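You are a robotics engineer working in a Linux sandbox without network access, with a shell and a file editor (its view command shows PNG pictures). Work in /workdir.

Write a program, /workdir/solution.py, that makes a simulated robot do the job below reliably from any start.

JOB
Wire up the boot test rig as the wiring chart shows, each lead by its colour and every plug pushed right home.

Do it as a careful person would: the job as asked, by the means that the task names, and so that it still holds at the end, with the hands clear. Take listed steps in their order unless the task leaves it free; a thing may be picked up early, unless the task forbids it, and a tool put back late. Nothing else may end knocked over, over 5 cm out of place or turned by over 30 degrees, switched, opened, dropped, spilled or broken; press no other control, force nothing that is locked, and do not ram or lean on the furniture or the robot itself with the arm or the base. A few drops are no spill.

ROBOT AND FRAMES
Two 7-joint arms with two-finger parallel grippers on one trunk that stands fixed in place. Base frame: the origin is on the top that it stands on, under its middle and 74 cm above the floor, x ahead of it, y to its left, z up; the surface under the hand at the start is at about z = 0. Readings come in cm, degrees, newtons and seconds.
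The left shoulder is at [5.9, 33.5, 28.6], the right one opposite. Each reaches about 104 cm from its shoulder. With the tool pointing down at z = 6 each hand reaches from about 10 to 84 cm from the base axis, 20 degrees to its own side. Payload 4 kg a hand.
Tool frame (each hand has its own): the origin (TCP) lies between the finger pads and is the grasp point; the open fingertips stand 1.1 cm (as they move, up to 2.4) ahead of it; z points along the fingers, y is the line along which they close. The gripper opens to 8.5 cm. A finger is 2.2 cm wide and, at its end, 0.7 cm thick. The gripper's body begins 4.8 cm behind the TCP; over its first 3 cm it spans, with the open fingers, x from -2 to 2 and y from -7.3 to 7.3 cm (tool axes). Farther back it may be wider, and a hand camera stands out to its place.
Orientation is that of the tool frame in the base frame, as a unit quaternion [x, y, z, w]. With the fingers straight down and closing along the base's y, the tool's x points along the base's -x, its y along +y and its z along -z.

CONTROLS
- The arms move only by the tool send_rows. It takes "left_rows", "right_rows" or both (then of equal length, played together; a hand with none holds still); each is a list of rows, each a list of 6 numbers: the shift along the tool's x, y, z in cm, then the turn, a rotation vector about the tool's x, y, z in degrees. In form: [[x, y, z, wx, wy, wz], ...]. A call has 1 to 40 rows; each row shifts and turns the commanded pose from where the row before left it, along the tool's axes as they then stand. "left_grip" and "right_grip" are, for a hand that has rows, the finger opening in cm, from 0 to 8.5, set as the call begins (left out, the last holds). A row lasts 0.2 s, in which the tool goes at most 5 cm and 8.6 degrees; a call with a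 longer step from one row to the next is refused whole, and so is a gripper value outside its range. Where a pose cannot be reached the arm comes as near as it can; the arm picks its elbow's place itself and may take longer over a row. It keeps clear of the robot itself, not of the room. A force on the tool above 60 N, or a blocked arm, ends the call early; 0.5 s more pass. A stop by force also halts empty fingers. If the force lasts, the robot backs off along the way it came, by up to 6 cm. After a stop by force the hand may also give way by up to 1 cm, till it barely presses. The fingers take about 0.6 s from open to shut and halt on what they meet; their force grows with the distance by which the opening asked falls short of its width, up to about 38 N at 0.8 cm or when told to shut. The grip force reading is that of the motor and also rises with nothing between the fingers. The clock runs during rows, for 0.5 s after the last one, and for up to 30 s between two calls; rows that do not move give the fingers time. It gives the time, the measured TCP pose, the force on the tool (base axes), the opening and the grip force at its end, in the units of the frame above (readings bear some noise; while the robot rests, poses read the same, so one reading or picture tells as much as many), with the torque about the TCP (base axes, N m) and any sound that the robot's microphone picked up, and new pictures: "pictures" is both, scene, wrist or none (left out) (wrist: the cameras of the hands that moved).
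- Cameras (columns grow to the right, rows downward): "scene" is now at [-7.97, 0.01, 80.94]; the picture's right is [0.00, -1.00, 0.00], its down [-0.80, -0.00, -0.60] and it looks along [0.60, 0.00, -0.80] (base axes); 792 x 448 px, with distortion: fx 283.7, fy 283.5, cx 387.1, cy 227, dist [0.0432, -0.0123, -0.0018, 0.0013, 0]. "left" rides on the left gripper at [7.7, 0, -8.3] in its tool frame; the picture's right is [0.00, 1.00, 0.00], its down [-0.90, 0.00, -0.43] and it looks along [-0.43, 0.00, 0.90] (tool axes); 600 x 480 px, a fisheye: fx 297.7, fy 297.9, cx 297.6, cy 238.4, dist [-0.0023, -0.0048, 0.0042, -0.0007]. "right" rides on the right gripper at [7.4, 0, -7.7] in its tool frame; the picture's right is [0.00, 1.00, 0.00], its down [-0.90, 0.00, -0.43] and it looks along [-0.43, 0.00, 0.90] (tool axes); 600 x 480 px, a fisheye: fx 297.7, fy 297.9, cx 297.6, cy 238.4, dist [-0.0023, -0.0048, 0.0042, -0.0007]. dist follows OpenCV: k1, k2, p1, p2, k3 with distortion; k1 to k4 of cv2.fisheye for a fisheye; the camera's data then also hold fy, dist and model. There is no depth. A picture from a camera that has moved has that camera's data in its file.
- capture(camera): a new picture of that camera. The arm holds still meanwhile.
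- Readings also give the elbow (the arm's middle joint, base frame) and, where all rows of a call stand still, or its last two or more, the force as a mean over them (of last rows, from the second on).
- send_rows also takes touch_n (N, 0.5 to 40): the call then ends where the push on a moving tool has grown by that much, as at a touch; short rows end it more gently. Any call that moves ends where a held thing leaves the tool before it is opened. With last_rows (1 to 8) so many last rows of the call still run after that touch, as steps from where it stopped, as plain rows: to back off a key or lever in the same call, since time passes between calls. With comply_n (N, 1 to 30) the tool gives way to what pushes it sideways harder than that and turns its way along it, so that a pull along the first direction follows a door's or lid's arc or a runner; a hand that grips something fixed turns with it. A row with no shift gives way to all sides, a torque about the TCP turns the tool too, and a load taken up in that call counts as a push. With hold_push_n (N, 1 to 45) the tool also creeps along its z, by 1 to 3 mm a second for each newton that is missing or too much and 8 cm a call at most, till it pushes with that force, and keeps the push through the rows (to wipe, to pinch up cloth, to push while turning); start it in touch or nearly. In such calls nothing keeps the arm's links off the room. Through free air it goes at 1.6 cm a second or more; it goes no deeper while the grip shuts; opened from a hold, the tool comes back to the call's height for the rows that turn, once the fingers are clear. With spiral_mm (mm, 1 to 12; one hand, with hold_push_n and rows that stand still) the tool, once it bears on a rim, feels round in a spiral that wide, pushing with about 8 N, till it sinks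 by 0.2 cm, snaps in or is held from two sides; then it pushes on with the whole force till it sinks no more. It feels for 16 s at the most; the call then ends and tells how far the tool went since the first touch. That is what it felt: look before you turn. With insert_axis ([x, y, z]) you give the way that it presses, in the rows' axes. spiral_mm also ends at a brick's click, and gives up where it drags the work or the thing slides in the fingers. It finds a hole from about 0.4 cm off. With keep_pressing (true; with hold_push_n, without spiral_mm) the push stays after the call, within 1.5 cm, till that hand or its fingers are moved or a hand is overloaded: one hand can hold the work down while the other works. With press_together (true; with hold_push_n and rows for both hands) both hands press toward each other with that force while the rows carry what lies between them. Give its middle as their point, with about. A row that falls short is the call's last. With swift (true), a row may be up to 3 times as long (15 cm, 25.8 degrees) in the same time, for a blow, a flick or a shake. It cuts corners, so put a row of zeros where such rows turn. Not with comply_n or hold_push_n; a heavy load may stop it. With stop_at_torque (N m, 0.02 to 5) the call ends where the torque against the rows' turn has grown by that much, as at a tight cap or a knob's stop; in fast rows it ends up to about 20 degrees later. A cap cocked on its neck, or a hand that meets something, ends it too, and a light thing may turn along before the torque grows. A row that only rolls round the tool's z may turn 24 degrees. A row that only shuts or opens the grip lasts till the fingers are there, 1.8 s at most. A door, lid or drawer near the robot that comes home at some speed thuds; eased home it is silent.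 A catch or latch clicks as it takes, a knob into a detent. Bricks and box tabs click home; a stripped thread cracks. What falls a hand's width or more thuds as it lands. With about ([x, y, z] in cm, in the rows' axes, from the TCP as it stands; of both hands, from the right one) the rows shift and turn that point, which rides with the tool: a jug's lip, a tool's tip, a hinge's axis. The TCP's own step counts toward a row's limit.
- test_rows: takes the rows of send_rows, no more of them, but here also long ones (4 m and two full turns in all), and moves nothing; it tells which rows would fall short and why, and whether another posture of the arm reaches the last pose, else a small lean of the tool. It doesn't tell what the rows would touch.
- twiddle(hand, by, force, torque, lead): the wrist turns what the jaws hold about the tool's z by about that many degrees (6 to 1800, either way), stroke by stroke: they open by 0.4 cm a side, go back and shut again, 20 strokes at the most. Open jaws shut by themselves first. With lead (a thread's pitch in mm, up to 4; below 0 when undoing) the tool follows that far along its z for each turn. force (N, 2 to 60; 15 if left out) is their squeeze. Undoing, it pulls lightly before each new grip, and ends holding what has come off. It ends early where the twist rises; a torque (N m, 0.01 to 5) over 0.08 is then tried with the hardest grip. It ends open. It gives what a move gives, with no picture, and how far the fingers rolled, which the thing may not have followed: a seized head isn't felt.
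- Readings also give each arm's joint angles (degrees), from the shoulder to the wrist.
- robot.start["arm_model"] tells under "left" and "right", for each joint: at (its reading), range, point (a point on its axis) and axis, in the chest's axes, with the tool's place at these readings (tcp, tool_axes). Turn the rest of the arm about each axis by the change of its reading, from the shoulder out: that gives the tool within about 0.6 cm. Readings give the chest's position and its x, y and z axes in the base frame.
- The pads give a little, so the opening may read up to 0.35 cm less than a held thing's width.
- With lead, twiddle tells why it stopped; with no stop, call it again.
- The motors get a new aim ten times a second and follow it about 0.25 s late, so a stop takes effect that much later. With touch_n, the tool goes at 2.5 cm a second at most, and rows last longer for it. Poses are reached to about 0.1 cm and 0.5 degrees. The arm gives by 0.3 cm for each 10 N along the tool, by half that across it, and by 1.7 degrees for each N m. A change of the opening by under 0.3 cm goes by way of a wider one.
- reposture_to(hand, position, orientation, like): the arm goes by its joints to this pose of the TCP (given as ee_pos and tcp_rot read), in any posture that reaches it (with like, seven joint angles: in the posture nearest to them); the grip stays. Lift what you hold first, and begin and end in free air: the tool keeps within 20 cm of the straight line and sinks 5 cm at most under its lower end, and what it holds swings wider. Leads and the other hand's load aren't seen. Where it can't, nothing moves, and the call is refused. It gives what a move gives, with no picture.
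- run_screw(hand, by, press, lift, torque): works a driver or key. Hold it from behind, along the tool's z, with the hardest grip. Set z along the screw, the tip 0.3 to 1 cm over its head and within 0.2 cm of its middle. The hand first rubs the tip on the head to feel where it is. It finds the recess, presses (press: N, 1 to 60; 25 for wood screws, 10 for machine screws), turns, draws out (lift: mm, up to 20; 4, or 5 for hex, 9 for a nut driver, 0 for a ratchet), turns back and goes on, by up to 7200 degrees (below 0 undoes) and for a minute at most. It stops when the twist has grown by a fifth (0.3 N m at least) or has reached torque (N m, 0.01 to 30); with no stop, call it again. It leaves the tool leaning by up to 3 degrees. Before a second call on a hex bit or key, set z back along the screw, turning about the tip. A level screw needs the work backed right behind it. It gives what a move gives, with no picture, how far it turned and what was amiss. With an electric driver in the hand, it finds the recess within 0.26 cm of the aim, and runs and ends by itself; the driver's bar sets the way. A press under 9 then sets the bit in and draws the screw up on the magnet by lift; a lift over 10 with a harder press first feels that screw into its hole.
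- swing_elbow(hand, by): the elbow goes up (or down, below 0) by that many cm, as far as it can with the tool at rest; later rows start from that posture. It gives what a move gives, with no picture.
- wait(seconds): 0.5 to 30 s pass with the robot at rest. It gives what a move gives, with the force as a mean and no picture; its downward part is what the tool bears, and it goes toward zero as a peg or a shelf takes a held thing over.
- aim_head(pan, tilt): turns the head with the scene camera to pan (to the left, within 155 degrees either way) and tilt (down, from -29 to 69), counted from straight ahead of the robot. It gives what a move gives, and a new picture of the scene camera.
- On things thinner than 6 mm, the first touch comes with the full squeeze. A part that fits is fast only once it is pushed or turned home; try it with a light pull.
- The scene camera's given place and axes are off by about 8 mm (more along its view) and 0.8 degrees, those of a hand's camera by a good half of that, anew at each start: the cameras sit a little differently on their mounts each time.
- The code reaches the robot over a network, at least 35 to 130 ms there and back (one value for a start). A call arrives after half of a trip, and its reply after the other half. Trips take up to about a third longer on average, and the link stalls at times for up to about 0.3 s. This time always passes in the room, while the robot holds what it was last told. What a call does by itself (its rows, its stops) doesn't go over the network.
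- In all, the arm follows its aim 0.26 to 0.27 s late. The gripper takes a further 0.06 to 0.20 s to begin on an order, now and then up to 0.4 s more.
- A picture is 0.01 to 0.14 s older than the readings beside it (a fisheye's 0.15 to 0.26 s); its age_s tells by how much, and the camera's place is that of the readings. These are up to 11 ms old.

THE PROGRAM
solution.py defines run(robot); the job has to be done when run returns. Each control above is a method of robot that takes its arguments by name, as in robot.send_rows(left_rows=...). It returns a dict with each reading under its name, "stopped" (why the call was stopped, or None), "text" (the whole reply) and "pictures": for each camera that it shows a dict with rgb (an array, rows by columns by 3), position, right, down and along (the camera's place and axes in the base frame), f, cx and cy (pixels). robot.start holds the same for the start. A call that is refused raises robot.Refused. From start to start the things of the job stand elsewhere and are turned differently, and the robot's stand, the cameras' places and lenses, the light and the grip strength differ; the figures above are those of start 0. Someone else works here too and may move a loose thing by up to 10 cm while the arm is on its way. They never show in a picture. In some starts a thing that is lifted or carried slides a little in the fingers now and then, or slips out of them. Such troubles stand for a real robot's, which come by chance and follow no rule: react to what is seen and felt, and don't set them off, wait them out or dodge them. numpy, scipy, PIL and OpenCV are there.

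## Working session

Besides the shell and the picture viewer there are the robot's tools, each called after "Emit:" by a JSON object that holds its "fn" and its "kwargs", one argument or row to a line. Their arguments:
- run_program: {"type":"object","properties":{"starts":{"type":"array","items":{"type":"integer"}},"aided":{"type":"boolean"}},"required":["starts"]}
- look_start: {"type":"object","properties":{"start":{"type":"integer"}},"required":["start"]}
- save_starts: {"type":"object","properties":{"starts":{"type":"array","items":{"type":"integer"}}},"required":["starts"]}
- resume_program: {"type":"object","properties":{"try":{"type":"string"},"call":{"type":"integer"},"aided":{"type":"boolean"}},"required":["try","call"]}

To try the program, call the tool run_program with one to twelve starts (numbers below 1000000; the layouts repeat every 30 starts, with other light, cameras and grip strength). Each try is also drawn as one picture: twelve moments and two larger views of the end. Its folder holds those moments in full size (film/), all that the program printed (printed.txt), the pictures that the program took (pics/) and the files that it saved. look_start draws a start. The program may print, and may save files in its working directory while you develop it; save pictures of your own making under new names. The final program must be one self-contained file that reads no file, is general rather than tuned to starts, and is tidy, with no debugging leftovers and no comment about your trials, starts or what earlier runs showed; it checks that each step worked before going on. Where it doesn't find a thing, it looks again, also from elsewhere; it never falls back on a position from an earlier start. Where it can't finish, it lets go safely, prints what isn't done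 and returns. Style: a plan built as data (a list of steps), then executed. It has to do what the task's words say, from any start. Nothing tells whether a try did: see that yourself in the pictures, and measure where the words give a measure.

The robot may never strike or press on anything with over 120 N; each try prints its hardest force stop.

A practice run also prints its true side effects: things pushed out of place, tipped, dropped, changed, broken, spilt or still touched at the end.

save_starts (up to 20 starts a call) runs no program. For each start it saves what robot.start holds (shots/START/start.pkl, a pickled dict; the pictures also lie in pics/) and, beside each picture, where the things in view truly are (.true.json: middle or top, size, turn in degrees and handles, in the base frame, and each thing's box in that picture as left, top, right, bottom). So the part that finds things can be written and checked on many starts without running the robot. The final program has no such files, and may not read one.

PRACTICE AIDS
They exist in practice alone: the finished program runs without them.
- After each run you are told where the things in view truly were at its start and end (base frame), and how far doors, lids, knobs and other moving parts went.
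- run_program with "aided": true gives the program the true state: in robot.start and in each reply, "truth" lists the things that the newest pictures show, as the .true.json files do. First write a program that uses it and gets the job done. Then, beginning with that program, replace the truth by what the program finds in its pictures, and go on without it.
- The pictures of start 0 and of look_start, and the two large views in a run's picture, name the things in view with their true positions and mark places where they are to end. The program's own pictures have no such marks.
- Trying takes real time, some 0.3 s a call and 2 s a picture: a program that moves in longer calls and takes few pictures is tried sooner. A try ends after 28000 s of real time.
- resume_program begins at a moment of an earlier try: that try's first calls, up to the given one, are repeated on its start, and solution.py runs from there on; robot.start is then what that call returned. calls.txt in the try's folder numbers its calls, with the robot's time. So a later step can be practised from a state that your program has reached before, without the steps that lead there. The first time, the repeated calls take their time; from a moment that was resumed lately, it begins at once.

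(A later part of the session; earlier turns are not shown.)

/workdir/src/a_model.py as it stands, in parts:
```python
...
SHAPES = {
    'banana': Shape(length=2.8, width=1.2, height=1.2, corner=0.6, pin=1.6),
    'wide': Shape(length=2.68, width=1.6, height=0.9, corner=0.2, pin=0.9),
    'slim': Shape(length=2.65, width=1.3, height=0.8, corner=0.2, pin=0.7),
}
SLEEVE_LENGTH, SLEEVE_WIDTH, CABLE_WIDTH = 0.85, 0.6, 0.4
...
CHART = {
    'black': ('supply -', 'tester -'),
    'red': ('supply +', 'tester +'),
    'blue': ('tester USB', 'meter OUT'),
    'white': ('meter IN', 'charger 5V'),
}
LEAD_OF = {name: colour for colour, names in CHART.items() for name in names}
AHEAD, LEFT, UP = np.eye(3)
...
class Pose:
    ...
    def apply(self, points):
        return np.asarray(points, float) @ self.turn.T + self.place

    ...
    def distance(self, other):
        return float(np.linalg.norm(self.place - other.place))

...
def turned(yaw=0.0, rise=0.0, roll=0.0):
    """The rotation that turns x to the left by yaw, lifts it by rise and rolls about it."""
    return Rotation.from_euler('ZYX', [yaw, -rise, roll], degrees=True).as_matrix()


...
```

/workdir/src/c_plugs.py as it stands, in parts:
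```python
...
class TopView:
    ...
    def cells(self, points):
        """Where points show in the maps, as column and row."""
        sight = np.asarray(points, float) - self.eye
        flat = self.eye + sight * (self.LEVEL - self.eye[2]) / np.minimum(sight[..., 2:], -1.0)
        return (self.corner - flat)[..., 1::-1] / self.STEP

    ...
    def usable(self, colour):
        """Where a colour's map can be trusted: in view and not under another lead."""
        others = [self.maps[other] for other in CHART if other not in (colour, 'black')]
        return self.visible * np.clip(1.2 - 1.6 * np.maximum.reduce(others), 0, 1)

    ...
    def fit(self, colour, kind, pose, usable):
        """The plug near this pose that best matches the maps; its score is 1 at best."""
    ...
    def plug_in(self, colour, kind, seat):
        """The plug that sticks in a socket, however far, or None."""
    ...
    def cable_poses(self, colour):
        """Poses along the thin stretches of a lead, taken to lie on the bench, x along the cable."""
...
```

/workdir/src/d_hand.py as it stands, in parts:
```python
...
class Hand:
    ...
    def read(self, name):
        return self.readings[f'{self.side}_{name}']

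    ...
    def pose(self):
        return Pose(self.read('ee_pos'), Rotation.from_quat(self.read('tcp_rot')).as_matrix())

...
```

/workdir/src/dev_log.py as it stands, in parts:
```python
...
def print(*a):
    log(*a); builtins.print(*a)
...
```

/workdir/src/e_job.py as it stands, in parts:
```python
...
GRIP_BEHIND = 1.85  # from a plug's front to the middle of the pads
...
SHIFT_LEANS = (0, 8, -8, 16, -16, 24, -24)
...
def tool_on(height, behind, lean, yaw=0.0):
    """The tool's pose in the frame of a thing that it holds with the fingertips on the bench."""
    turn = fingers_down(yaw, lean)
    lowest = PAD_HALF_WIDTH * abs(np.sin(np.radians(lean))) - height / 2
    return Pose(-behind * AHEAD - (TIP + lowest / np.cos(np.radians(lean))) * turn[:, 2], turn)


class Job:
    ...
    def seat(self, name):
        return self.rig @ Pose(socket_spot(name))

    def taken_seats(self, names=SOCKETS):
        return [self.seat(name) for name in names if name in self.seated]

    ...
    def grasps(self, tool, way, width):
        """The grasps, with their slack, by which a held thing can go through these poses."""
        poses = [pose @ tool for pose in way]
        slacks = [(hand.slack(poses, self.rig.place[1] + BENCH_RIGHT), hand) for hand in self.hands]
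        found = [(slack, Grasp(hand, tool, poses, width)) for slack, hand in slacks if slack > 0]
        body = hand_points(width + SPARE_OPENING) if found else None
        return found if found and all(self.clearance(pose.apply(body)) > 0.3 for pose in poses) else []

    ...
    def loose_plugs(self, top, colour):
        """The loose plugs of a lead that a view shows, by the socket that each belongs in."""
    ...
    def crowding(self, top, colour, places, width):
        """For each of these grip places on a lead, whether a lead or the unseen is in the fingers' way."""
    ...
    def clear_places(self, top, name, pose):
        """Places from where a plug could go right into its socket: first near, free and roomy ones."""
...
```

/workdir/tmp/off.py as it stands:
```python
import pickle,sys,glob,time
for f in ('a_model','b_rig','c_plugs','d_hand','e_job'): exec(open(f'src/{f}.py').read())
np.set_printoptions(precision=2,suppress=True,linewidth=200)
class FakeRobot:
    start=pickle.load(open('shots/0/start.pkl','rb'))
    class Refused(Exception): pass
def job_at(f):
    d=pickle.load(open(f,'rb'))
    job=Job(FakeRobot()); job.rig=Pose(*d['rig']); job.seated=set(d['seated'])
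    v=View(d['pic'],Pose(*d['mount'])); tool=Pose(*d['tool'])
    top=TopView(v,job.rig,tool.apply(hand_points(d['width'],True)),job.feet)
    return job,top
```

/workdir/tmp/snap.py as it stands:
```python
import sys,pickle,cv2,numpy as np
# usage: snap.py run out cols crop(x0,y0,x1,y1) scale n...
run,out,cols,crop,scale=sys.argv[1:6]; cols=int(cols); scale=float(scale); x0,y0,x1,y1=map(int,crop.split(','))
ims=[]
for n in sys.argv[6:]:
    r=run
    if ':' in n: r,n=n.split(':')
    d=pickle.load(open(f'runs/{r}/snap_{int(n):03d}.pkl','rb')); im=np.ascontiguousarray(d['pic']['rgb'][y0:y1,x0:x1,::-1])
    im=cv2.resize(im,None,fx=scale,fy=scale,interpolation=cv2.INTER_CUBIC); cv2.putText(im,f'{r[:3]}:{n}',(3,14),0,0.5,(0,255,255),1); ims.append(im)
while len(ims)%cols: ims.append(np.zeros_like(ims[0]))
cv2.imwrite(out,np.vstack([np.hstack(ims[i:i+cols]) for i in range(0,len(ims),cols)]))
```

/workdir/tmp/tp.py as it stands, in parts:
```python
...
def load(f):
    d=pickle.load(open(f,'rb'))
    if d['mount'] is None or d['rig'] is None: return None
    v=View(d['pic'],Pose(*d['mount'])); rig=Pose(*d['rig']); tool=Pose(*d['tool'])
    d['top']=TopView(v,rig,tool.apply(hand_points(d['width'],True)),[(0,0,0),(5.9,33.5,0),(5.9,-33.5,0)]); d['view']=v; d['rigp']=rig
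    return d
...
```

Emit:
{"fn": "run_program", "kwargs": {
  "starts": [60,69,67,62,86,75],
  "aided": true
}}

```text
start 60: the program ran to its end; ended at 720 s after 425 calls; force stops 0; side effects: none; picture: runs/019_start60/film.png
truly, at the start (base frame, cm): black lead middle [27.0, 26.0, 0.2]; black banana plug middle [35.9, 32.7, 0.6], turned -77.0 degrees; black banana plug middle [37.9, 23.9, 0.6], turned -77.0 degrees; red lead middle [28.9, 8.7, 0.2]; red banana plug middle [39.1, 13.1, 0.6], turned -90.0 degrees; red banana plug middle [39.0, 4.1, 0.6], turned -90.0 degrees; blue lead middle [24.3, -8.3, 0.2]; blue slim usb plug middle [33.2, -2.3, 0.4], turned -81.0 degrees; blue wide usb plug middle [34.8, -11.2, 0.5], turned -81.0 degrees; white lead middle [27.9, -21.7, 0.2]; white slim usb plug middle [37.7, -17.5, 0.4], turned -92.0 degrees; white wide usb plug middle [37.6, -26.5, 0.5], turned -92.0 degrees
truly, at the end (base frame, cm): black lead middle [34.7, 13.4, 2.8]; black banana plug middle [44.0, 21.9, 5.0], turned -90.0 degrees; black banana plug middle [44.0, 5.0, 5.0], turned -90.0 degrees; red lead middle [34.7, 8.9, 2.6]; red banana plug middle [44.0, 17.1, 5.0], turned -90.0 degrees; red banana plug middle [44.0, 0.5, 5.0], turned -90.0 degrees; blue lead middle [34.2, -11.1, 3.0]; blue slim usb plug middle [43.5, -5.5, 5.1], turned -90.0 degrees; blue wide usb plug middle [43.6, -16.6, 5.0], turned -90.0 degrees; white lead middle [34.3, -27.5, 3.1]; white slim usb plug middle [43.5, -21.4, 5.1], turned -90.0 degrees; white wide usb plug middle [43.6, -33.5, 5.1], turned -90.0 degrees
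Plug white into charger 5V: FAULT dropped at 4
Plug white into meter IN: FAULT dropped at 5
Plug white into meter IN: its plug wasn't where it had been seen
Plug white into meter IN: the fingers closed to 0.02 cm on what should be 1.3 cm wide
Plug white into meter IN: its plug wasn't where it had been seen
Plug white into meter IN: the fingers closed to 0.01 cm on what should be 1.3 cm wide
FAULT off aim meter OUT
Plug blue into meter OUT: its plug didn't snap in
FAULT off aim tester USB
Plug blue into tester USB: its plug didn't snap in
Plug red into supply +: FAULT dropped at 5
Plug red into tester +: FAULT dropped at 5
Plug black into supply -: FAULT dropped at 2
Plug white into meter IN: the fingers closed to 0.0 cm on what should be 1.3 cm wide
Plug white into meter IN: its plug lay out of reach
All eight plugs are home.

start 69: the program ran to its end; ended at 563 s after 294 calls; force stops 0; side effects: none; picture: runs/019_start69/film.png
truly, at the start (base frame, cm): black lead middle [24.4, 20.1, 0.2]; black banana plug middle [35.4, 22.0, 0.6], turned -105.0 degrees; black banana plug middle [33.2, 13.2, 0.6], turned -105.0 degrees; red lead middle [16.2, 6.7, 0.2]; red banana plug middle [24.9, 13.7, 0.6], turned -75.0 degrees; red banana plug middle [27.2, 5.0, 0.6], turned -75.0 degrees; blue lead middle [20.0, -4.3, 0.2]; blue slim usb plug middle [30.6, -5.7, 0.4], turned -123.0 degrees; blue wide usb plug middle [25.8, -13.4, 0.5], turned -123.0 degrees; white lead middle [18.1, -25.2, 0.2]; white slim usb plug middle [26.8, -19.0, 0.4], turned -79.0 degrees; white wide usb plug middle [28.6, -27.8, 0.5], turned -79.0 degrees
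truly, at the end (base frame, cm): black lead middle [29.8, 18.5, 2.6]; black banana plug middle [39.0, 26.9, 5.0], turned -90.0 degrees; black banana plug middle [39.0, 10.0, 5.0], turned -90.0 degrees; red lead middle [29.7, 13.9, 2.7]; red banana plug middle [39.0, 22.1, 5.0], turned -90.0 degrees; red banana plug middle [39.0, 5.5, 5.0], turned -90.0 degrees; blue lead middle [29.3, -6.1, 2.9]; blue slim usb plug middle [38.5, -0.5, 5.0], turned -90.0 degrees; blue wide usb plug middle [38.6, -11.6, 5.1], turned -90.0 degrees; white lead middle [29.3, -22.5, 2.8]; white slim usb plug middle [38.5, -16.4, 5.0], turned -90.0 degrees; white wide usb plug middle [38.6, -28.5, 5.1], turned -90.0 degrees
FAULT off aim supply -
Plug black into supply -: its plug didn't snap in
Plug blue into tester USB: FAULT dropped at 2
FAULT off aim meter OUT
Plug blue into meter OUT: its plug didn't snap in
FAULT off aim charger 5V
Plug white into charger 5V: its plug didn't snap in
All eight plugs are home.

start 67: the program ran to its end; ended at 1104 s after 628 calls; force stops 0; side effects: none; picture: runs/019_start67/film.png
truly, at the start (base frame, cm): black lead middle [23.4, 20.9, 0.2]; black banana plug middle [34.3, 23.0, 0.6], turned -103.0 degrees; black banana plug middle [32.2, 14.2, 0.6], turned -103.0 degrees; red lead middle [23.4, -7.2, 0.2]; red banana plug middle [32.1, -0.4, 0.6], turned -76.0 degrees; red banana plug middle [34.4, -9.1, 0.6], turned -76.0 degrees; blue lead middle [14.1, -8.3, 0.3]; blue slim usb plug middle [24.1, -4.4, 0.5], turned -92.0 degrees; blue wide usb plug middle [23.6, -13.4, 0.5], turned -94.0 degrees; white lead middle [21.7, -36.2, 0.2]; white slim usb plug middle [27.5, -27.2, 0.4], turned -57.0 degrees;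 white wide usb plug middle [32.4, -34.7, 0.5], turned -57.0 degrees
truly, at the end (base frame, cm): black lead middle [30.2, 10.4, 3.4]; black banana plug middle [39.0, 16.9, 5.0], turned -91.0 degrees; black banana plug middle [39.0, 0.0, 5.0], turned -91.0 degrees; red lead middle [29.8, 3.8, 2.5]; red banana plug middle [39.0, 12.1, 5.0], turned -90.0 degrees; red banana plug middle [39.0, -4.5, 5.0], turned -90.0 degrees; blue lead middle [26.0, -18.6, 1.7]; blue slim usb plug middle [30.4, -10.7, 0.5], turned -92.0 degrees; blue wide usb plug middle [38.6, -21.6, 5.0], turned -90.0 degrees; white lead middle [29.3, -32.5, 3.1]; white slim usb plug middle [38.5, -26.4, 5.1], turned -90.0 degrees; white wide usb plug middle [38.6, -38.5, 5.1], turned -90.0 degrees
Plug red into tester +: FAULT dropped at 3
Plug black into tester -: FAULT dropped at 3
Plug black into supply -: FAULT dropped at 4
Plug black into supply -: its plug lay out of reach
Plug black into supply -: its plug lay out of reach
Plug blue into meter OUT: FAULT dropped at 3
Plug blue into tester USB: something lay in the fingers' way
Plug blue into tester USB: something lay in the fingers' way
Plug blue into tester USB: FAULT dropped at 3
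Plug blue into tester USB: its plug slipped out of the fingers
Plug blue into tester USB: its plug lay out of reach
FAULT off aim charger 5V
Plug white into charger 5V: its plug didn't snap in
Plug white into meter IN: its plug lay out of reach
Plug blue into tester USB: its plug slipped out of the fingers
Plug blue into tester USB: its plug lay out of reach
Plug blue into tester USB: its plug slipped out of the fingers
Plug blue into tester USB: its plug lay out of reach
Plug blue into tester USB: its plug lay out of reach
Plug blue into tester USB: the fingers closed to 1.13 cm on what should be 1.3 cm wide
Plug blue into tester USB: the fingers closed to 1.09 cm on what should be 1.3 cm wide
Plug blue into tester USB: the fingers closed to 1.12 cm on what should be 1.3 cm wide
Plug blue into tester USB: the fingers closed to 1.14 cm on what should be 1.3 cm wide
Plug blue into tester USB: its plug didn't snap in
Not done: blue in tester USB

start 62: the program ran to its end; ended at 772 s after 407 calls; force stops 0; side effects: none; picture: runs/019_start62/film.png
truly, at the start (base frame, cm): black lead middle [19.5, 21.3, 0.2]; black banana plug middle [30.1, 24.9, 0.6], turned -95.0 degrees; black banana plug middle [29.2, 15.9, 0.6], turned -96.0 degrees; red lead middle [14.3, 7.1, 0.2]; red banana plug middle [25.1, 10.0, 0.6], turned -98.0 degrees; red banana plug middle [23.8, 1.1, 0.6], turned -98.0 degrees; blue lead middle [11.7, -11.0, 0.2]; blue slim usb plug middle [21.1, -6.0, 0.4], turned -87.0 degrees; blue wide usb plug middle [21.7, -15.0, 0.5], turned -87.0 degrees; white lead middle [19.0, -32.3, 0.2]; white slim usb plug middle [27.4, -25.6, 0.4], turned -76.0 degrees; white wide usb plug middle [29.6, -34.3, 0.5], turned -76.0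 degrees
truly, at the end (base frame, cm): black lead middle [24.7, 8.3, 2.8]; black banana plug middle [34.0, 16.9, 5.0], turned -90.0 degrees; black banana plug middle [34.0, 0.0, 5.0], turned -90.0 degrees; red lead middle [24.7, 3.8, 2.7]; red banana plug middle [34.0, 12.1, 5.0], turned -90.0 degrees; red banana plug middle [34.0, -4.5, 5.0], turned -90.0 degrees; blue lead middle [24.2, -16.1, 3.1]; blue slim usb plug middle [33.5, -10.5, 5.1], turned -90.0 degrees; blue wide usb plug middle [33.6, -21.6, 5.1], turned -90.0 degrees; white lead middle [24.3, -32.4, 3.0]; white slim usb plug middle [33.5, -26.4, 5.1], turned -90.0 degrees; white wide usb plug middle [33.6, -38.5, 5.0], turned -91.0 degrees
Plug red into tester +: FAULT dropped at 3
Plug red into supply +: FAULT dropped at 5
FAULT off aim tester -
Plug black into tester -: its plug didn't snap in
Plug black into supply -: its plug lay out of reach
Plug white into charger 5V: its plug lay out of reach
Plug white into charger 5V: FAULT dropped at 5
Plug white into charger 5V: its plug lay out of reach
Plug white into meter IN: its plug lay out of reach
Plug white into meter IN: FAULT dropped at 4
Plug white into meter IN: its plug is nowhere to be seen
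All eight plugs are home.

start 86: the program ran to its end; ended at 973 s after 489 calls; force stops 0; side effects: none; picture: runs/019_start86/film.png
truly, at the start (base frame, cm): black lead middle [16.5, 24.1, 0.2]; black banana plug middle [27.6, 23.2, 0.6], turned -118.0 degrees; black banana plug middle [23.3, 15.3, 0.6], turned -118.0 degrees; red lead middle [17.2, 4.8, 0.2]; red banana plug middle [28.0, 7.8, 0.6], turned -98.0 degrees; red banana plug middle [26.7, -1.1, 0.6], turned -98.0 degrees; blue lead middle [19.2, -12.2, 0.2]; blue slim usb plug middle [29.9, -13.1, 0.4], turned -120.0 degrees; blue wide usb plug middle [25.5, -20.9, 0.5], turned -120.0 degrees; white lead middle [18.9, -34.7, 0.2]; white slim usb plug middle [25.7, -26.5, 0.4], turned -65.0 degrees; white wide usb plug middle [29.7, -34.6, 0.5], turned -65.0 degrees
truly, at the end (base frame, cm): black lead middle [24.2, 5.9, 1.6]; black banana plug middle [32.9, 16.4, 0.6], turned -52.0 degrees; black banana plug middle [34.0, 0.0, 5.0], turned -90.0 degrees; red lead middle [24.7, 3.9, 2.7]; red banana plug middle [34.0, 12.1, 5.0], turned -90.0 degrees; red banana plug middle [34.0, -4.5, 5.0], turned -90.0 degrees; blue lead middle [24.8, -14.0, 2.8]; blue slim usb plug middle [33.5, -10.5, 5.0], turned -90.0 degrees; blue wide usb plug middle [33.6, -21.5, 5.1], turned -93.0 degrees; white lead middle [24.4, -32.6, 2.9]; white slim usb plug middle [33.5, -26.4, 5.1], turned -90.0 degrees; white wide usb plug middle [33.6, -38.5, 5.0], turned -91.0 degrees
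Plug red into tester +: FAULT dropped at 5
Plug black into tester -: FAULT dropped at 4
Plug black into tester -: its plug lay out of reach
Plug black into supply -: FAULT dropped at 4
Plug black into supply -: its plug can't be got at
Plug black into supply -: its plug can't be got at
Plug black into supply -: its plug can't be got at
Plug black into supply -: its plug can't be got at
FAULT off aim tester USB
Plug blue into tester USB: its plug didn't snap in
FAULT off aim meter OUT
Plug blue into meter OUT: its plug didn't snap in
Plug white into charger 5V: its plug lay out of reach
FAULT off aim charger 5V
Plug white into charger 5V: its plug didn't snap in
Plug white into meter IN: its plug lay out of reach
Plug white into meter IN: its plug lay out of reach
Plug black into supply -: its plug can't be got at
Plug black into supply -: its plug can't be got at
Plug black into supply -: its plug can't be got at
Plug black into supply -: its plug can't be got at
Plug black into supply -: its plug can't be got at
Plug black into supply -: its plug can't be got at
Plug black into supply -: its plug can't be got at
Plug black into supply -: its plug can't be got at
Plug black into supply -: its plug can't be got at
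Plug black into supply -: its plug can't be got at
Not done: black in supply -

start 75: the program ran to its end; ended at 676 s after 383 calls; force stops 0; side effects: none; picture: runs/019_start75/film.png
truly, at the start (base frame, cm): black lead middle [29.3, 22.3, 0.2]; black banana plug middle [39.0, 27.7, 0.6], turned -85.0 degrees; black banana plug middle [39.8, 18.7, 0.6], turned -85.0 degrees; red lead middle [21.1, -2.7, 0.2]; red banana plug middle [32.2, -4.2, 0.6], turned -122.0 degrees; red banana plug middle [27.4, -11.9, 0.6], turned -122.0 degrees; blue lead middle [24.8, -20.5, 0.2]; blue slim usb plug middle [35.3, -18.3, 0.4], turned -103.0 degrees; blue wide usb plug middle [33.4, -27.1, 0.5], turned -103.0 degrees; white lead middle [19.4, -35.8, 0.2]; white slim usb plug middle [29.9, -37.5, 0.4], turned -125.0 degrees; white wide usb plug middle [24.9, -45.0, 0.5], turned -125.0 degrees
truly, at the end (base frame, cm): black lead middle [29.8, 3.0, 2.6]; black banana plug middle [39.0, 11.9, 5.0], turned -90.0 degrees; black banana plug middle [39.0, -5.0, 5.0], turned -90.0 degrees; red lead middle [29.8, -1.1, 2.5]; red banana plug middle [39.0, 7.1, 5.0], turned -90.0 degrees; red banana plug middle [39.0, -9.5, 5.0], turned -90.0 degrees; blue lead middle [29.2, -21.1, 3.0]; blue slim usb plug middle [38.5, -15.5, 5.0], turned -90.0 degrees; blue wide usb plug middle [38.6, -26.6, 5.1], turned -90.0 degrees; white lead middle [29.3, -37.1, 2.8]; white slim usb plug middle [38.5, -31.4, 5.0], turned -90.0 degrees; white wide usb plug middle [38.6, -43.5, 5.1], turned -90.0 degrees
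FAULT off aim supply +
Plug red into supply +: its plug didn't snap in
Plug red into tester +: FAULT dropped at 3
Plug black into tester -: its plug is nowhere to be seen
Plug black into tester -: FAULT dropped at 4
Plug black into tester -: its plug lay out of reach
Plug black into supply -: its plug lay out of reach
Plug blue into meter OUT: FAULT dropped at 4
Plug white into charger 5V: its plug lay out of reach
Plug white into charger 5V: FAULT dropped at 2
All eight plugs are home.
```

```bash
cd /workdir; f() { n=$(grep -n "$2" runs/$1/log.txt | head -1 | cut -d: -f1); sed -n "$n,\$p" runs/$1/log.txt | grep -v -e '> park' -e '> steady' -e '> overview' -e '> plug_in' -e '> loose' | awk '/SNAP/{print "      SNAP " $NF; next} /^      \./{next} {print}' | cut -c1-170 | head -$3; }; f 019_start60 "FAULT dropped at 5" 32; echo ======; f 019_start67 "tester USB: FAULT" 150 | awk '/> connect/{p=($0 ~ /tester USB/)} p'
```

```text
Plug white into meter IN: FAULT dropped at 5
   > connect meter IN 
      SNAP 20
     in socket white None
      SNAP 21
     plug meter IN slim [ 44.28 -22.11   0.4 ] 5 score 0.97 true slim err [-0.04  0.02  0.  ] 2.0 tilt 90
     in socket white None
      SNAP 22
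Plug white into meter IN: its plug wasn't where it had been seen
   > connect meter IN 
      SNAP 23
     in socket white None
      SNAP 24
     plug meter IN slim [ 44.28 -22.09   0.4 ] 5 score 0.97 true slim err [-0.05  0.04  0.  ] 1.6 tilt 90
     in socket white (np.float32(0.75), 0.8, 'true slim err [-0.16  0.72  4.58] -3.1 tilt 90')
   > push_again meter IN 
Plug white into meter IN: the fingers closed to 0.02 cm on what should be 1.3 cm wide
   > connect meter IN 
      SNAP 25
     plug meter IN slim [ 44.26 -22.08   0.4 ] 5 score 0.96 true slim err [-0.06  0.04  0.  ] 1.5 tilt 90
     in socket white None
      SNAP 26
Plug white into meter IN: its plug wasn't where it had been seen
   > connect meter IN 
      SNAP 27
     in socket white (np.float32(0.67), 0.8, 'true slim err [-0.16  0.72  4.58] -3.1 tilt 90')
   > push_again meter IN 
Plug white into meter IN: the fingers closed to 0.01 cm on what should be 1.3 cm wide
   > connect meter OUT 
      SNAP 28
     plug meter OUT wide [ 35.96 -11.09   0.45] 9 score 0.99 true wide err [-0.16 -0.07 -0.05] -0.0 tilt 90
     plug tester USB slim [34.5  -2.15  0.4 ] 10 score 0.99 true slim err [-0.12 -0.05  0.  ] 1.3 tilt 90
======
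   > connect tester USB 
      SNAP 40
     plug tester USB slim [29.86 -7.81  0.4 ] 2 score 0.99 true slim err [-0.07  0.06 -0.1 ] 0.9 tilt 90
     in socket blue None
      SNAP 41
   > take 1.3 
     took True aim [27.86 -7.87  2.49]
   > push_home tester USB was_in=False 
   > lay_aside tester USB 
Plug blue into tester USB: its plug slipped out of the fingers
   > connect tester USB 
      SNAP 42
     plug tester USB slim [37.59 -8.85  0.4 ] -15 score 0.98 true slim err [ 0.    0.02 -0.1 ] 0.4 tilt 90
     in socket blue None
   > shift tester USB by_cable=False 
   > take 0.4 
     took True aim [33.03 -7.73  2.49]
   < shift cpu 8.8
Plug blue into tester USB: its plug lay out of reach
   > connect tester USB 
      SNAP 53
     plug tester USB slim [ 35.84 -12.64   0.4 ] -8 score 0.98 true slim err [ 0.02  0.08 -0.1 ] 0.8 tilt 90
     in socket blue None
      SNAP 54
   > take 1.3 
     took True aim [ 33.81 -12.39   2.49]
   > push_home tester USB was_in=False 
   > lay_aside tester USB 
Plug blue into tester USB: its plug slipped out of the fingers
   > connect tester USB 
      SNAP 55
     plug tester USB slim [ 35.9  -10.22   0.4 ] 160 score 0.77 true slim err [-3.35  0.19 -0.1 ] 174.9 tilt 90
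     in socket blue None
   > shift tester USB by_cable=False 
   > take 0.4 
     took True aim [33.76 -9.89  2.61]
   < shift cpu 10.1
Plug blue into tester USB: its plug lay out of reach
   > connect tester USB 
      SNAP 56
     plug tester USB slim [ 27.18 -12.12   0.4 ] -127 score 0.99 true slim err [-0.04  0.02 -0.1 ] 0.2 tilt 90
     in socket blue None
      SNAP 57
   > take 1.3 
     took True aim [ 28.39 -10.54   2.49]
   > push_home tester USB was_in=False 
   > lay_aside tester USB 
Plug blue into tester USB: its plug slipped out of the fingers
   > connect tester USB 
      SNAP 58
     plug tester USB slim [ 37.02 -15.09   0.4 ] -57 score 0.98 true slim err [-0.04 -0.05 -0.1 ] 0.0 tilt 90
     in socket blue None
   > shift tester USB by_cable=False 
   > take 0.4 
     took False aim [ 33.74 -10.02   2.36]
   < shift cpu 10.3
Plug blue into tester USB: its plug lay out of reach
   > connect tester USB 
      SNAP 59
     plug tester USB slim [ 37.82 -14.4    0.4 ] -48 score 0.99 true slim err [-0.    0.09 -0.1 ] 0.4 tilt 90
     in socket blue None
   > shift tester USB by_cable=False 
   > take 0.4 
     took True aim [33.96 -9.99  2.49]
   < shift cpu 9.6
Plug blue into tester USB: its plug lay out of reach
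   > inspect 
      SNAP 60
     in socket red (np.float32(0.96), 0.1, 'true banana err [0.1  0.02 0.02] -0.0 tilt 90')
     in socket black (np.float32(0.87), 0.1, 'true banana err [0.1  0.04 0.02] 1.0 tilt 90')
     in socket black (np.float32(0.96), 0.1, 'true banana err [0.1  0.04 0.02] 1.0 tilt 89')
      SNAP 61
     in socket red (np.float32(0.95), 0.1, 'true banana err [0.1  0.02 0.02] -0.0 tilt 90')
     in socket blue (np.float32(0.96), 0.0, 'true wide err [0.06 0.02 0.02] -0.0 tilt 90')
      SNAP 62
     in socket white (np.float32(0.95), 0.0, 'true wide err [ 0.05  0.02 -0.08] -0.0 tilt 88')
     in socket white (np.float32(0.9), 0.0, 'true slim err [ 0.06  0.02 -0.08] -0.0 tilt 88')
   > socket_order 
     order ['tester USB']
   > connect tester USB 
      SNAP 63
     plug tester USB slim [ 33.56 -14.92   0.4 ] -6 score 0.99 true slim err [-0.16  0.04 -0.1 ] 0.8 tilt 90
     in socket blue None
      SNAP 64
   > take 1.3 
Plug blue into tester USB: the fingers closed to 1.13 cm on what should be 1.3 cm wide
   > connect tester USB 
      SNAP 65
     plug tester USB slim [ 33.63 -15.1    0.4 ] -9 score 0.98 true slim err [ 0.01  0.08 -0.1 ] 1.5 tilt 90
     in socket blue None
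      SNAP 66
   > take 1.3 
Plug blue into tester USB: the fingers closed to 1.09 cm on what should be 1.3 cm wide
   > connect tester USB 
      SNAP 67
     plug tester USB slim [ 33.54 -15.22   0.4 ] -12 score 0.98 true slim err [-0.05 -0.01 -0.1 ] 0.7 tilt 90
     in socket blue None
      SNAP 68
   > take 1.3 
Plug blue into tester USB: the fingers closed to 1.12 cm on what should be 1.3 cm wide
```

```bash
cd /workdir; python tmp/snap.py 019_start67 tmp/a.png 4 75,0,525,400 1 38 40 41 53 54 57 64 66 019_start60:20 019_start60:21 019_start60:22 019_start60:24; grep -E -A9 "SNAP (41|54|57)$" runs/019_start67/log.txt | sed 's/TEXT.*//' | cut -c1-200; python - <<'EOF'
import pickle
for n in (38,39,40,41,53,54,57,64):
    d=pickle.load(open(f'runs/019_start67/snap_{n:03d}.pkl','rb'))
    print(n,[t for t in d['pic']['truth'] if 'blue slim' in t['name']])
EOF
```

```text
      .  530.4 l n1 [27.77 -7.96 11.74] yaw 2 w 2.29 F [-0.6 -1.3  0.1] q [ 41  38 -40 102  41  53  77] SNAP 41
   > take 1.3 
      .  532.4 l n5 [27.7  -7.73  3.72] yaw 2 w 2.29 F [ 0.4  0.6 -0.4] q [ 45  46 -33 106  49  42  69]
      .  533.2 l n1 [27.89 -7.87  3.93] yaw 2 w 2.29 F [ 0.1 -0.8  0.1] q [ 45  46 -33 105  49  42  70]
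      .  534.8 l n5 [27.91 -7.83  2.8 ] yaw 2 w 2.29 F [-0.2 -0.1 -0.3] q [ 46  47 -32 105  50  42  69]
      .  535.7 l n1 [27.91 -7.83  2.8 ] yaw 2 w 1.61 F [-0.2  0.4  0.3] q [ 46  47 -32 105  50  42  69]
      .  537.1 l n5 [27.86 -7.88  2.54] yaw 2 w 1.61 F [-0.5 -0.7  0.5] q [ 46  47 -32 106  50  41  68] STOP stopped in row 4 (left hand): the force on the tool changed by as much
      .  538.1 l n1 [27.87 -7.86  2.78] yaw 2 w 1.19 F [-0.5  1.2  5.1] q [ 46  47 -32 106  50  41  69]
     took True aim [27.86 -7.87  2.49]
      .  546.1 l n12 [ 36.76 -10.48   7.08] yaw -0 w 1.16 F [ 0.   0.8 -0.2] q [ 37  49 -37  90  45  53  88]
--
      .  785.1 r n1 [ 33.81 -12.56  11.74] yaw -8 w 2.25 F [-0.9  0.1  0. ] q [ 27  20 -18 126  24  32 108] SNAP 54
   > take 1.3 
      .  787.0 r n5 [ 33.66 -12.49   3.78] yaw -9 w 2.25 F [-0.6 -0.8  0.8] q [ 38  32  -5 131  36  16  94]
      .  787.8 r n1 [ 33.91 -12.33   3.93] yaw -9 w 2.25 F [-0.5 -0.8  0.8] q [ 38  32  -6 130  36  16  94]
      .  789.4 r n5 [ 33.64 -12.37   2.91] yaw -8 w 2.25 F [ 0.6  0.9 -0.1] q [ 40  33  -4 131  38  14  93]
      .  790.3 r n1 [ 33.63 -12.37   2.9 ] yaw -8 w 1.56 F [-1.2  0.1  0.2] q [ 40  33  -4 131  38  14  93]
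      .  791.8 r n6 [ 33.72 -12.37   2.57] yaw -8 w 1.56 F [ 0.3  0.  -0.4] q [ 40  34  -3 131  38  13  93] STOP stopped in row 4 (right hand): the force on the tool changed by as muc
      .  792.9 r n1 [ 33.77 -12.26   2.81] yaw -9 w 1.21 F [-0.1  2.2  6.2] q [ 40  34  -3 131  38  13  93]
     took True aim [ 33.81 -12.39   2.49]
      .  798.9 r n8 [ 36.76 -10.48   7.15] yaw 0 w 1.14 F [-0.2  0.8 -0.3] q [ 27  30 -18 123  33  26 109]
--
      .  858.6 r n1 [ 28.34 -10.42  11.51] yaw -127 w 2.29 F [-0.1 -0.3  0.2] q [ 32  25 -19 118  12  46  -5] SNAP 57
   > take 1.3 
      .  860.3 r n5 [ 28.58 -10.54   3.92] yaw -128 w 2.29 F [ 0.1  0.9 -0.5] q [ 35  35 -14 122  16  33 -10]
      .  861.9 r n5 [ 28.28 -10.48   2.79] yaw -127 w 2.29 F [-0.7 -0.1 -0.1] q [ 36  37 -14 123  17  30 -10]
      .  862.9 r n1 [ 28.28 -10.48   2.8 ] yaw -127 w 1.61 F [ 0.4  0.  -0.3] q [ 36  37 -14 123  17  30 -10]
      .  864.3 r n5 [ 28.43 -10.59   2.56] yaw -127 w 1.61 F [ 0.  -0.4  0.5] q [ 36  37 -13 123  18  30 -10] STOP stopped in row 4 (right hand): the force on the tool changed by as muc
      .  865.3 r n1 [ 28.45 -10.62   2.79] yaw -127 w 1.23 F [ 1.3 -1.1  5.7] q [ 36  37 -13 123  18  30 -10]
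     took True aim [ 28.39 -10.54   2.49]
      .  873.7 r n26 [ 36.8  -10.51   7.21] yaw -0 w 1.13 F [0.1 0.  0.1] q [ 11  36 -41 122  54  35  89]
      .  874.6 r n1 [ 36.86 -10.42   7.36] yaw 0 w 1.13 F [-0.6  0.3 -0.6] q [ 11  36 -41 122  53  36  89]
38 [{'name': 'blue slim usb plug', 'centre': [19.5, -3.5, 0.5], 'size': [1.3, 0.8, 4.2], 'yaw': -35.0, 'tilt': 90, 'foot_top_z': [-0.1, 1.0]}]
39 [{'name': 'blue slim usb plug', 'centre': [19.5, -3.5, 0.5], 'size': [1.3, 0.8, 4.2], 'yaw': -35.0, 'tilt': 90, 'foot_top_z': [-0.1, 1.0]}]
40 [{'name': 'blue slim usb plug', 'centre': [28.5, -7.9, 0.5], 'size': [1.3, 0.8, 4.2], 'yaw': -89.0, 'tilt': 90, 'foot_top_z': [-0.1, 1.1]}]
41 [{'name': 'blue slim usb plug', 'centre': [28.5, -7.9, 0.5], 'size': [1.3, 0.8, 4.2], 'yaw': -89.0, 'tilt': 90, 'foot_top_z': [-0.1, 1.1]}]
53 [{'name': 'blue slim usb plug', 'centre': [34.4, -12.5, 0.5], 'size': [1.3, 0.8, 4.2], 'yaw': -99.0, 'tilt': 90, 'foot_top_z': [-0.1, 1.1]}]
54 [{'name': 'blue slim usb plug', 'centre': [34.4, -12.5, 0.5], 'size': [1.3, 0.8, 4.2], 'yaw': -99.0, 'tilt': 90, 'foot_top_z': [-0.1, 1.1]}]
57 [{'name': 'blue slim usb plug', 'centre': [28.0, -11.0, 0.5], 'size': [1.3, 0.8, 4.2], 'yaw': 143.0, 'tilt': 90, 'foot_top_z': [-0.1, 1.0]}]
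64 [{'name': 'blue slim usb plug', 'centre': [32.3, -14.8, 0.5], 'size': [1.3, 0.8, 4.2], 'yaw': -97.0, 'tilt': 90, 'foot_top_z': [-0.1, 1.1]}]
```

View /workdir/tmp/a.png

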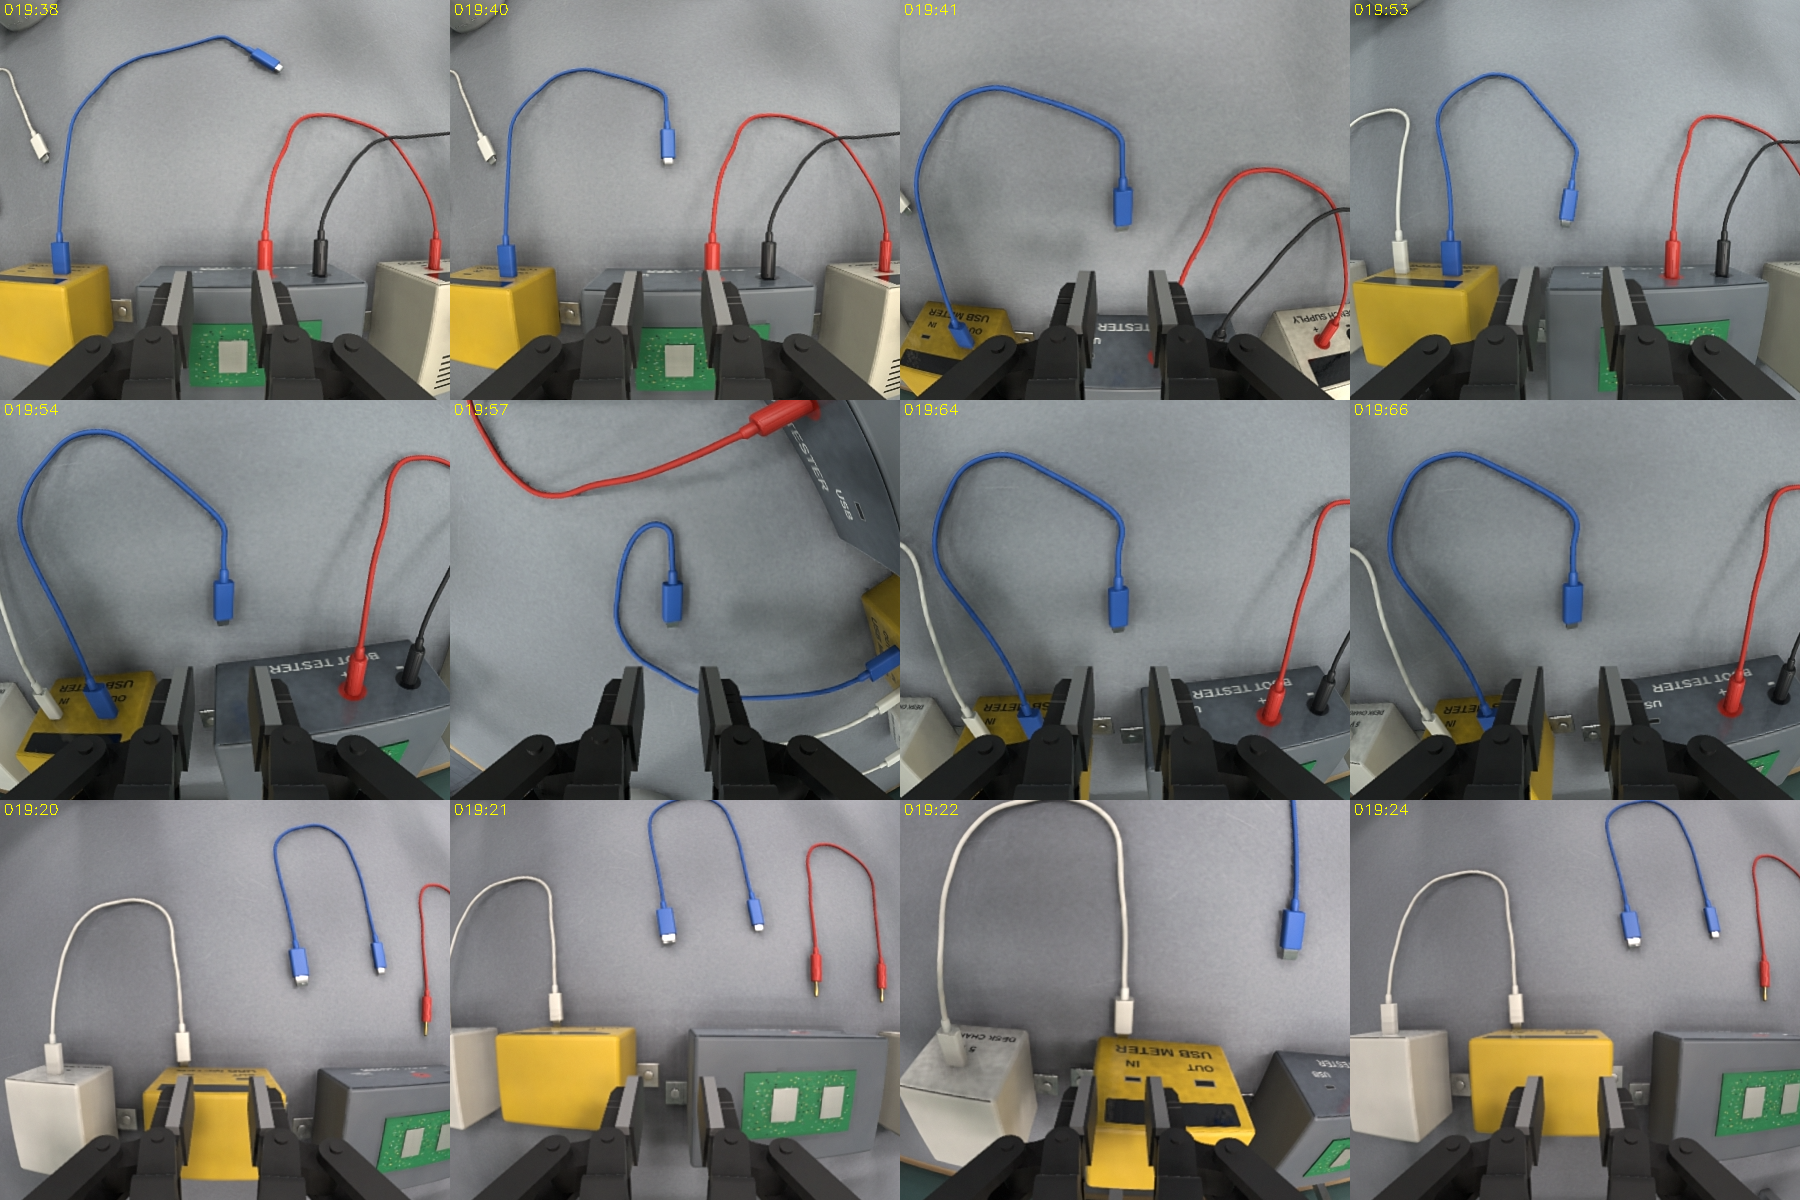

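```bash
cd /workdir; cat > tmp/t12.py <<'EOF'
exec(open('tmp/off.py').read())
ims=[]
for n in (20,21,22,23,26,27):
    job,top=job_at(f'runs/019_start60/snap_{n:03d}.pkl')
    true=Pose((44.3,-22.1,0.4),turned(4))
    us=top.usable('white')
    f=top.fit('white','slim',true,us)
    print(n,top.eye,'fit',f.pose.place,round(f.pose.yaw),round(f.score,2),'vis',top.read(top.visible,true.apply([(a,0,0) for a in (-.4,0,.2,.4,.6)])),[(p['slim'].pose.place,round(p['slim'].score,2)) for p in top.loose_plugs('white',['slim'],job.taken_seats())], top.plug_in('white','slim',job.seat('meter IN')))
    c=top.cells(true.place).astype(int)
    ims.append(np.dstack([top.visible*80,top.maps['white']*255,top.maps['white']*255])[max(0,c[1]-50):max(0,c[1]-50)+130,c[0]-50:c[0]+50].astype(np.uint8))
cv2.imwrite('tmp/b.png',cv2.resize(np.hstack(ims),None,fx=3,fy=3))
EOF
python tmp/t12.py; grep -B6 "can't be got at" runs/019_start86/log.txt | grep -E "SNAP|plug " | head -8 | cut -c1-140
cat > tmp/t13.py <<'EOF'
exec(open('tmp/off.py').read())
job,top=job_at(sys.argv[1]); name=sys.argv[2]; colour=LEAD_OF[name]
plug=job.loose_plugs(top,colour)[name]; pose=plug.pose; print(pose.place,pose.yaw)
shape=SHAPES[plug.kind]
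anchors = job.taken_seats(CHART[colour])
rear = pose @ Pose(-4 * AHEAD)
cable = sorted((spot for spot in top.cable_poses(colour) if all(spot.distance(a) > 12 for a in anchors)), key=rear.distance)
holds = [(pose @ Pose(-GRIP_BEHIND * AHEAD), shape.width, shape.height)]+[(spot, CABLE_WIDTH, CABLE_WIDTH) for spot in cable]
for spot,w,h in holds:
    r=[(lean,yaw,g.hand.side[0],round(float(s),1)) for lean in SHIFT_LEANS for yaw in (0,180) for s,g in job.grasps(tool_on(h,0,lean,yaw),[spot],w)]
    print(spot.place,round(spot.yaw),job.crowding(top,colour,[spot],w+.4)[0],r[:6])
print([(tuple(p.place[:2].round().tolist()),round(p.yaw)) for p in islice(job.clear_places(top,name,pose),30)])
EOF

```

```text
20 [ 39.37 -18.39  28.43] fit [ 44.29 -22.11   0.4 ] 4 0.97 vis [1.   1.   1.   0.31 0.  ] [] None
21 [ 43.22 -10.42  28.74] fit [ 44.28 -22.11   0.4 ] 5 0.97 vis [1.   1.   1.   0.31 0.  ] [(array([ 44.28, -22.11,   0.4 ]), np.float64(0.97))] None
22 [ 32.48 -23.02  19.23] fit [ 44.34 -22.12   0.4 ] 4 0.97 vis [1. 1. 0. 0. 0.] [] None
23 [ 39.28 -24.28  28.65] fit [ 44.34 -22.1    0.4 ] 4 0.96 vis [1.   1.   1.   0.31 0.  ] [] None
26 [ 32.5  -23.16  19.51] fit [ 44.34 -22.11   0.4 ] 4 0.96 vis [1. 1. 0. 0. 0.] [] None
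27 [ 39.24 -18.76  28.46] fit [ 44.28 -22.13   0.4 ] 4 0.97 vis [1.   1.   1.   0.31 0.  ] [] Plug(kind='slim', pose=<__main__.Pose object at 0x7f33b4fea9f0>, score=np.float32(0.66895807))
      .  298.6 l n1 [33.96 20.12 17.01] yaw 0 w 2.57 F [ 0.1  0.1 -0.4] q [  0  26 -25 107   3  67 154] SNAP 27
     plug supply - banana [33.78 17.12  0.6 ] 39 score 0.93 true banana err [0.14 0.03 0.  ] 0.9 tilt 90
Plug black into supply -: its plug can't be got at
      .  309.1 l n1 [34.01 14.05 16.81] yaw 0 w 2.57 F [-0.8  0.6  0.7] q [  8  30 -26 103   2  68 146] SNAP 28
     plug supply - banana [33.76 17.06  0.6 ] 39 score 0.93 true banana err [ 0.08 -0.01  0.  ] 1.1 tilt 90
Plug black into supply -: its plug can't be got at
      .  319.2 l n1 [34.14 17.05 17.15] yaw 0 w 2.57 F [-0.6 -0.2  0.6] q [  5  28 -25 104   2  68 150] SNAP 29
     plug supply - banana [33.76 17.05  0.6 ] 39 score 0.87 true banana err [ 0.08 -0.02  0.  ] 0.6 tilt 90
```

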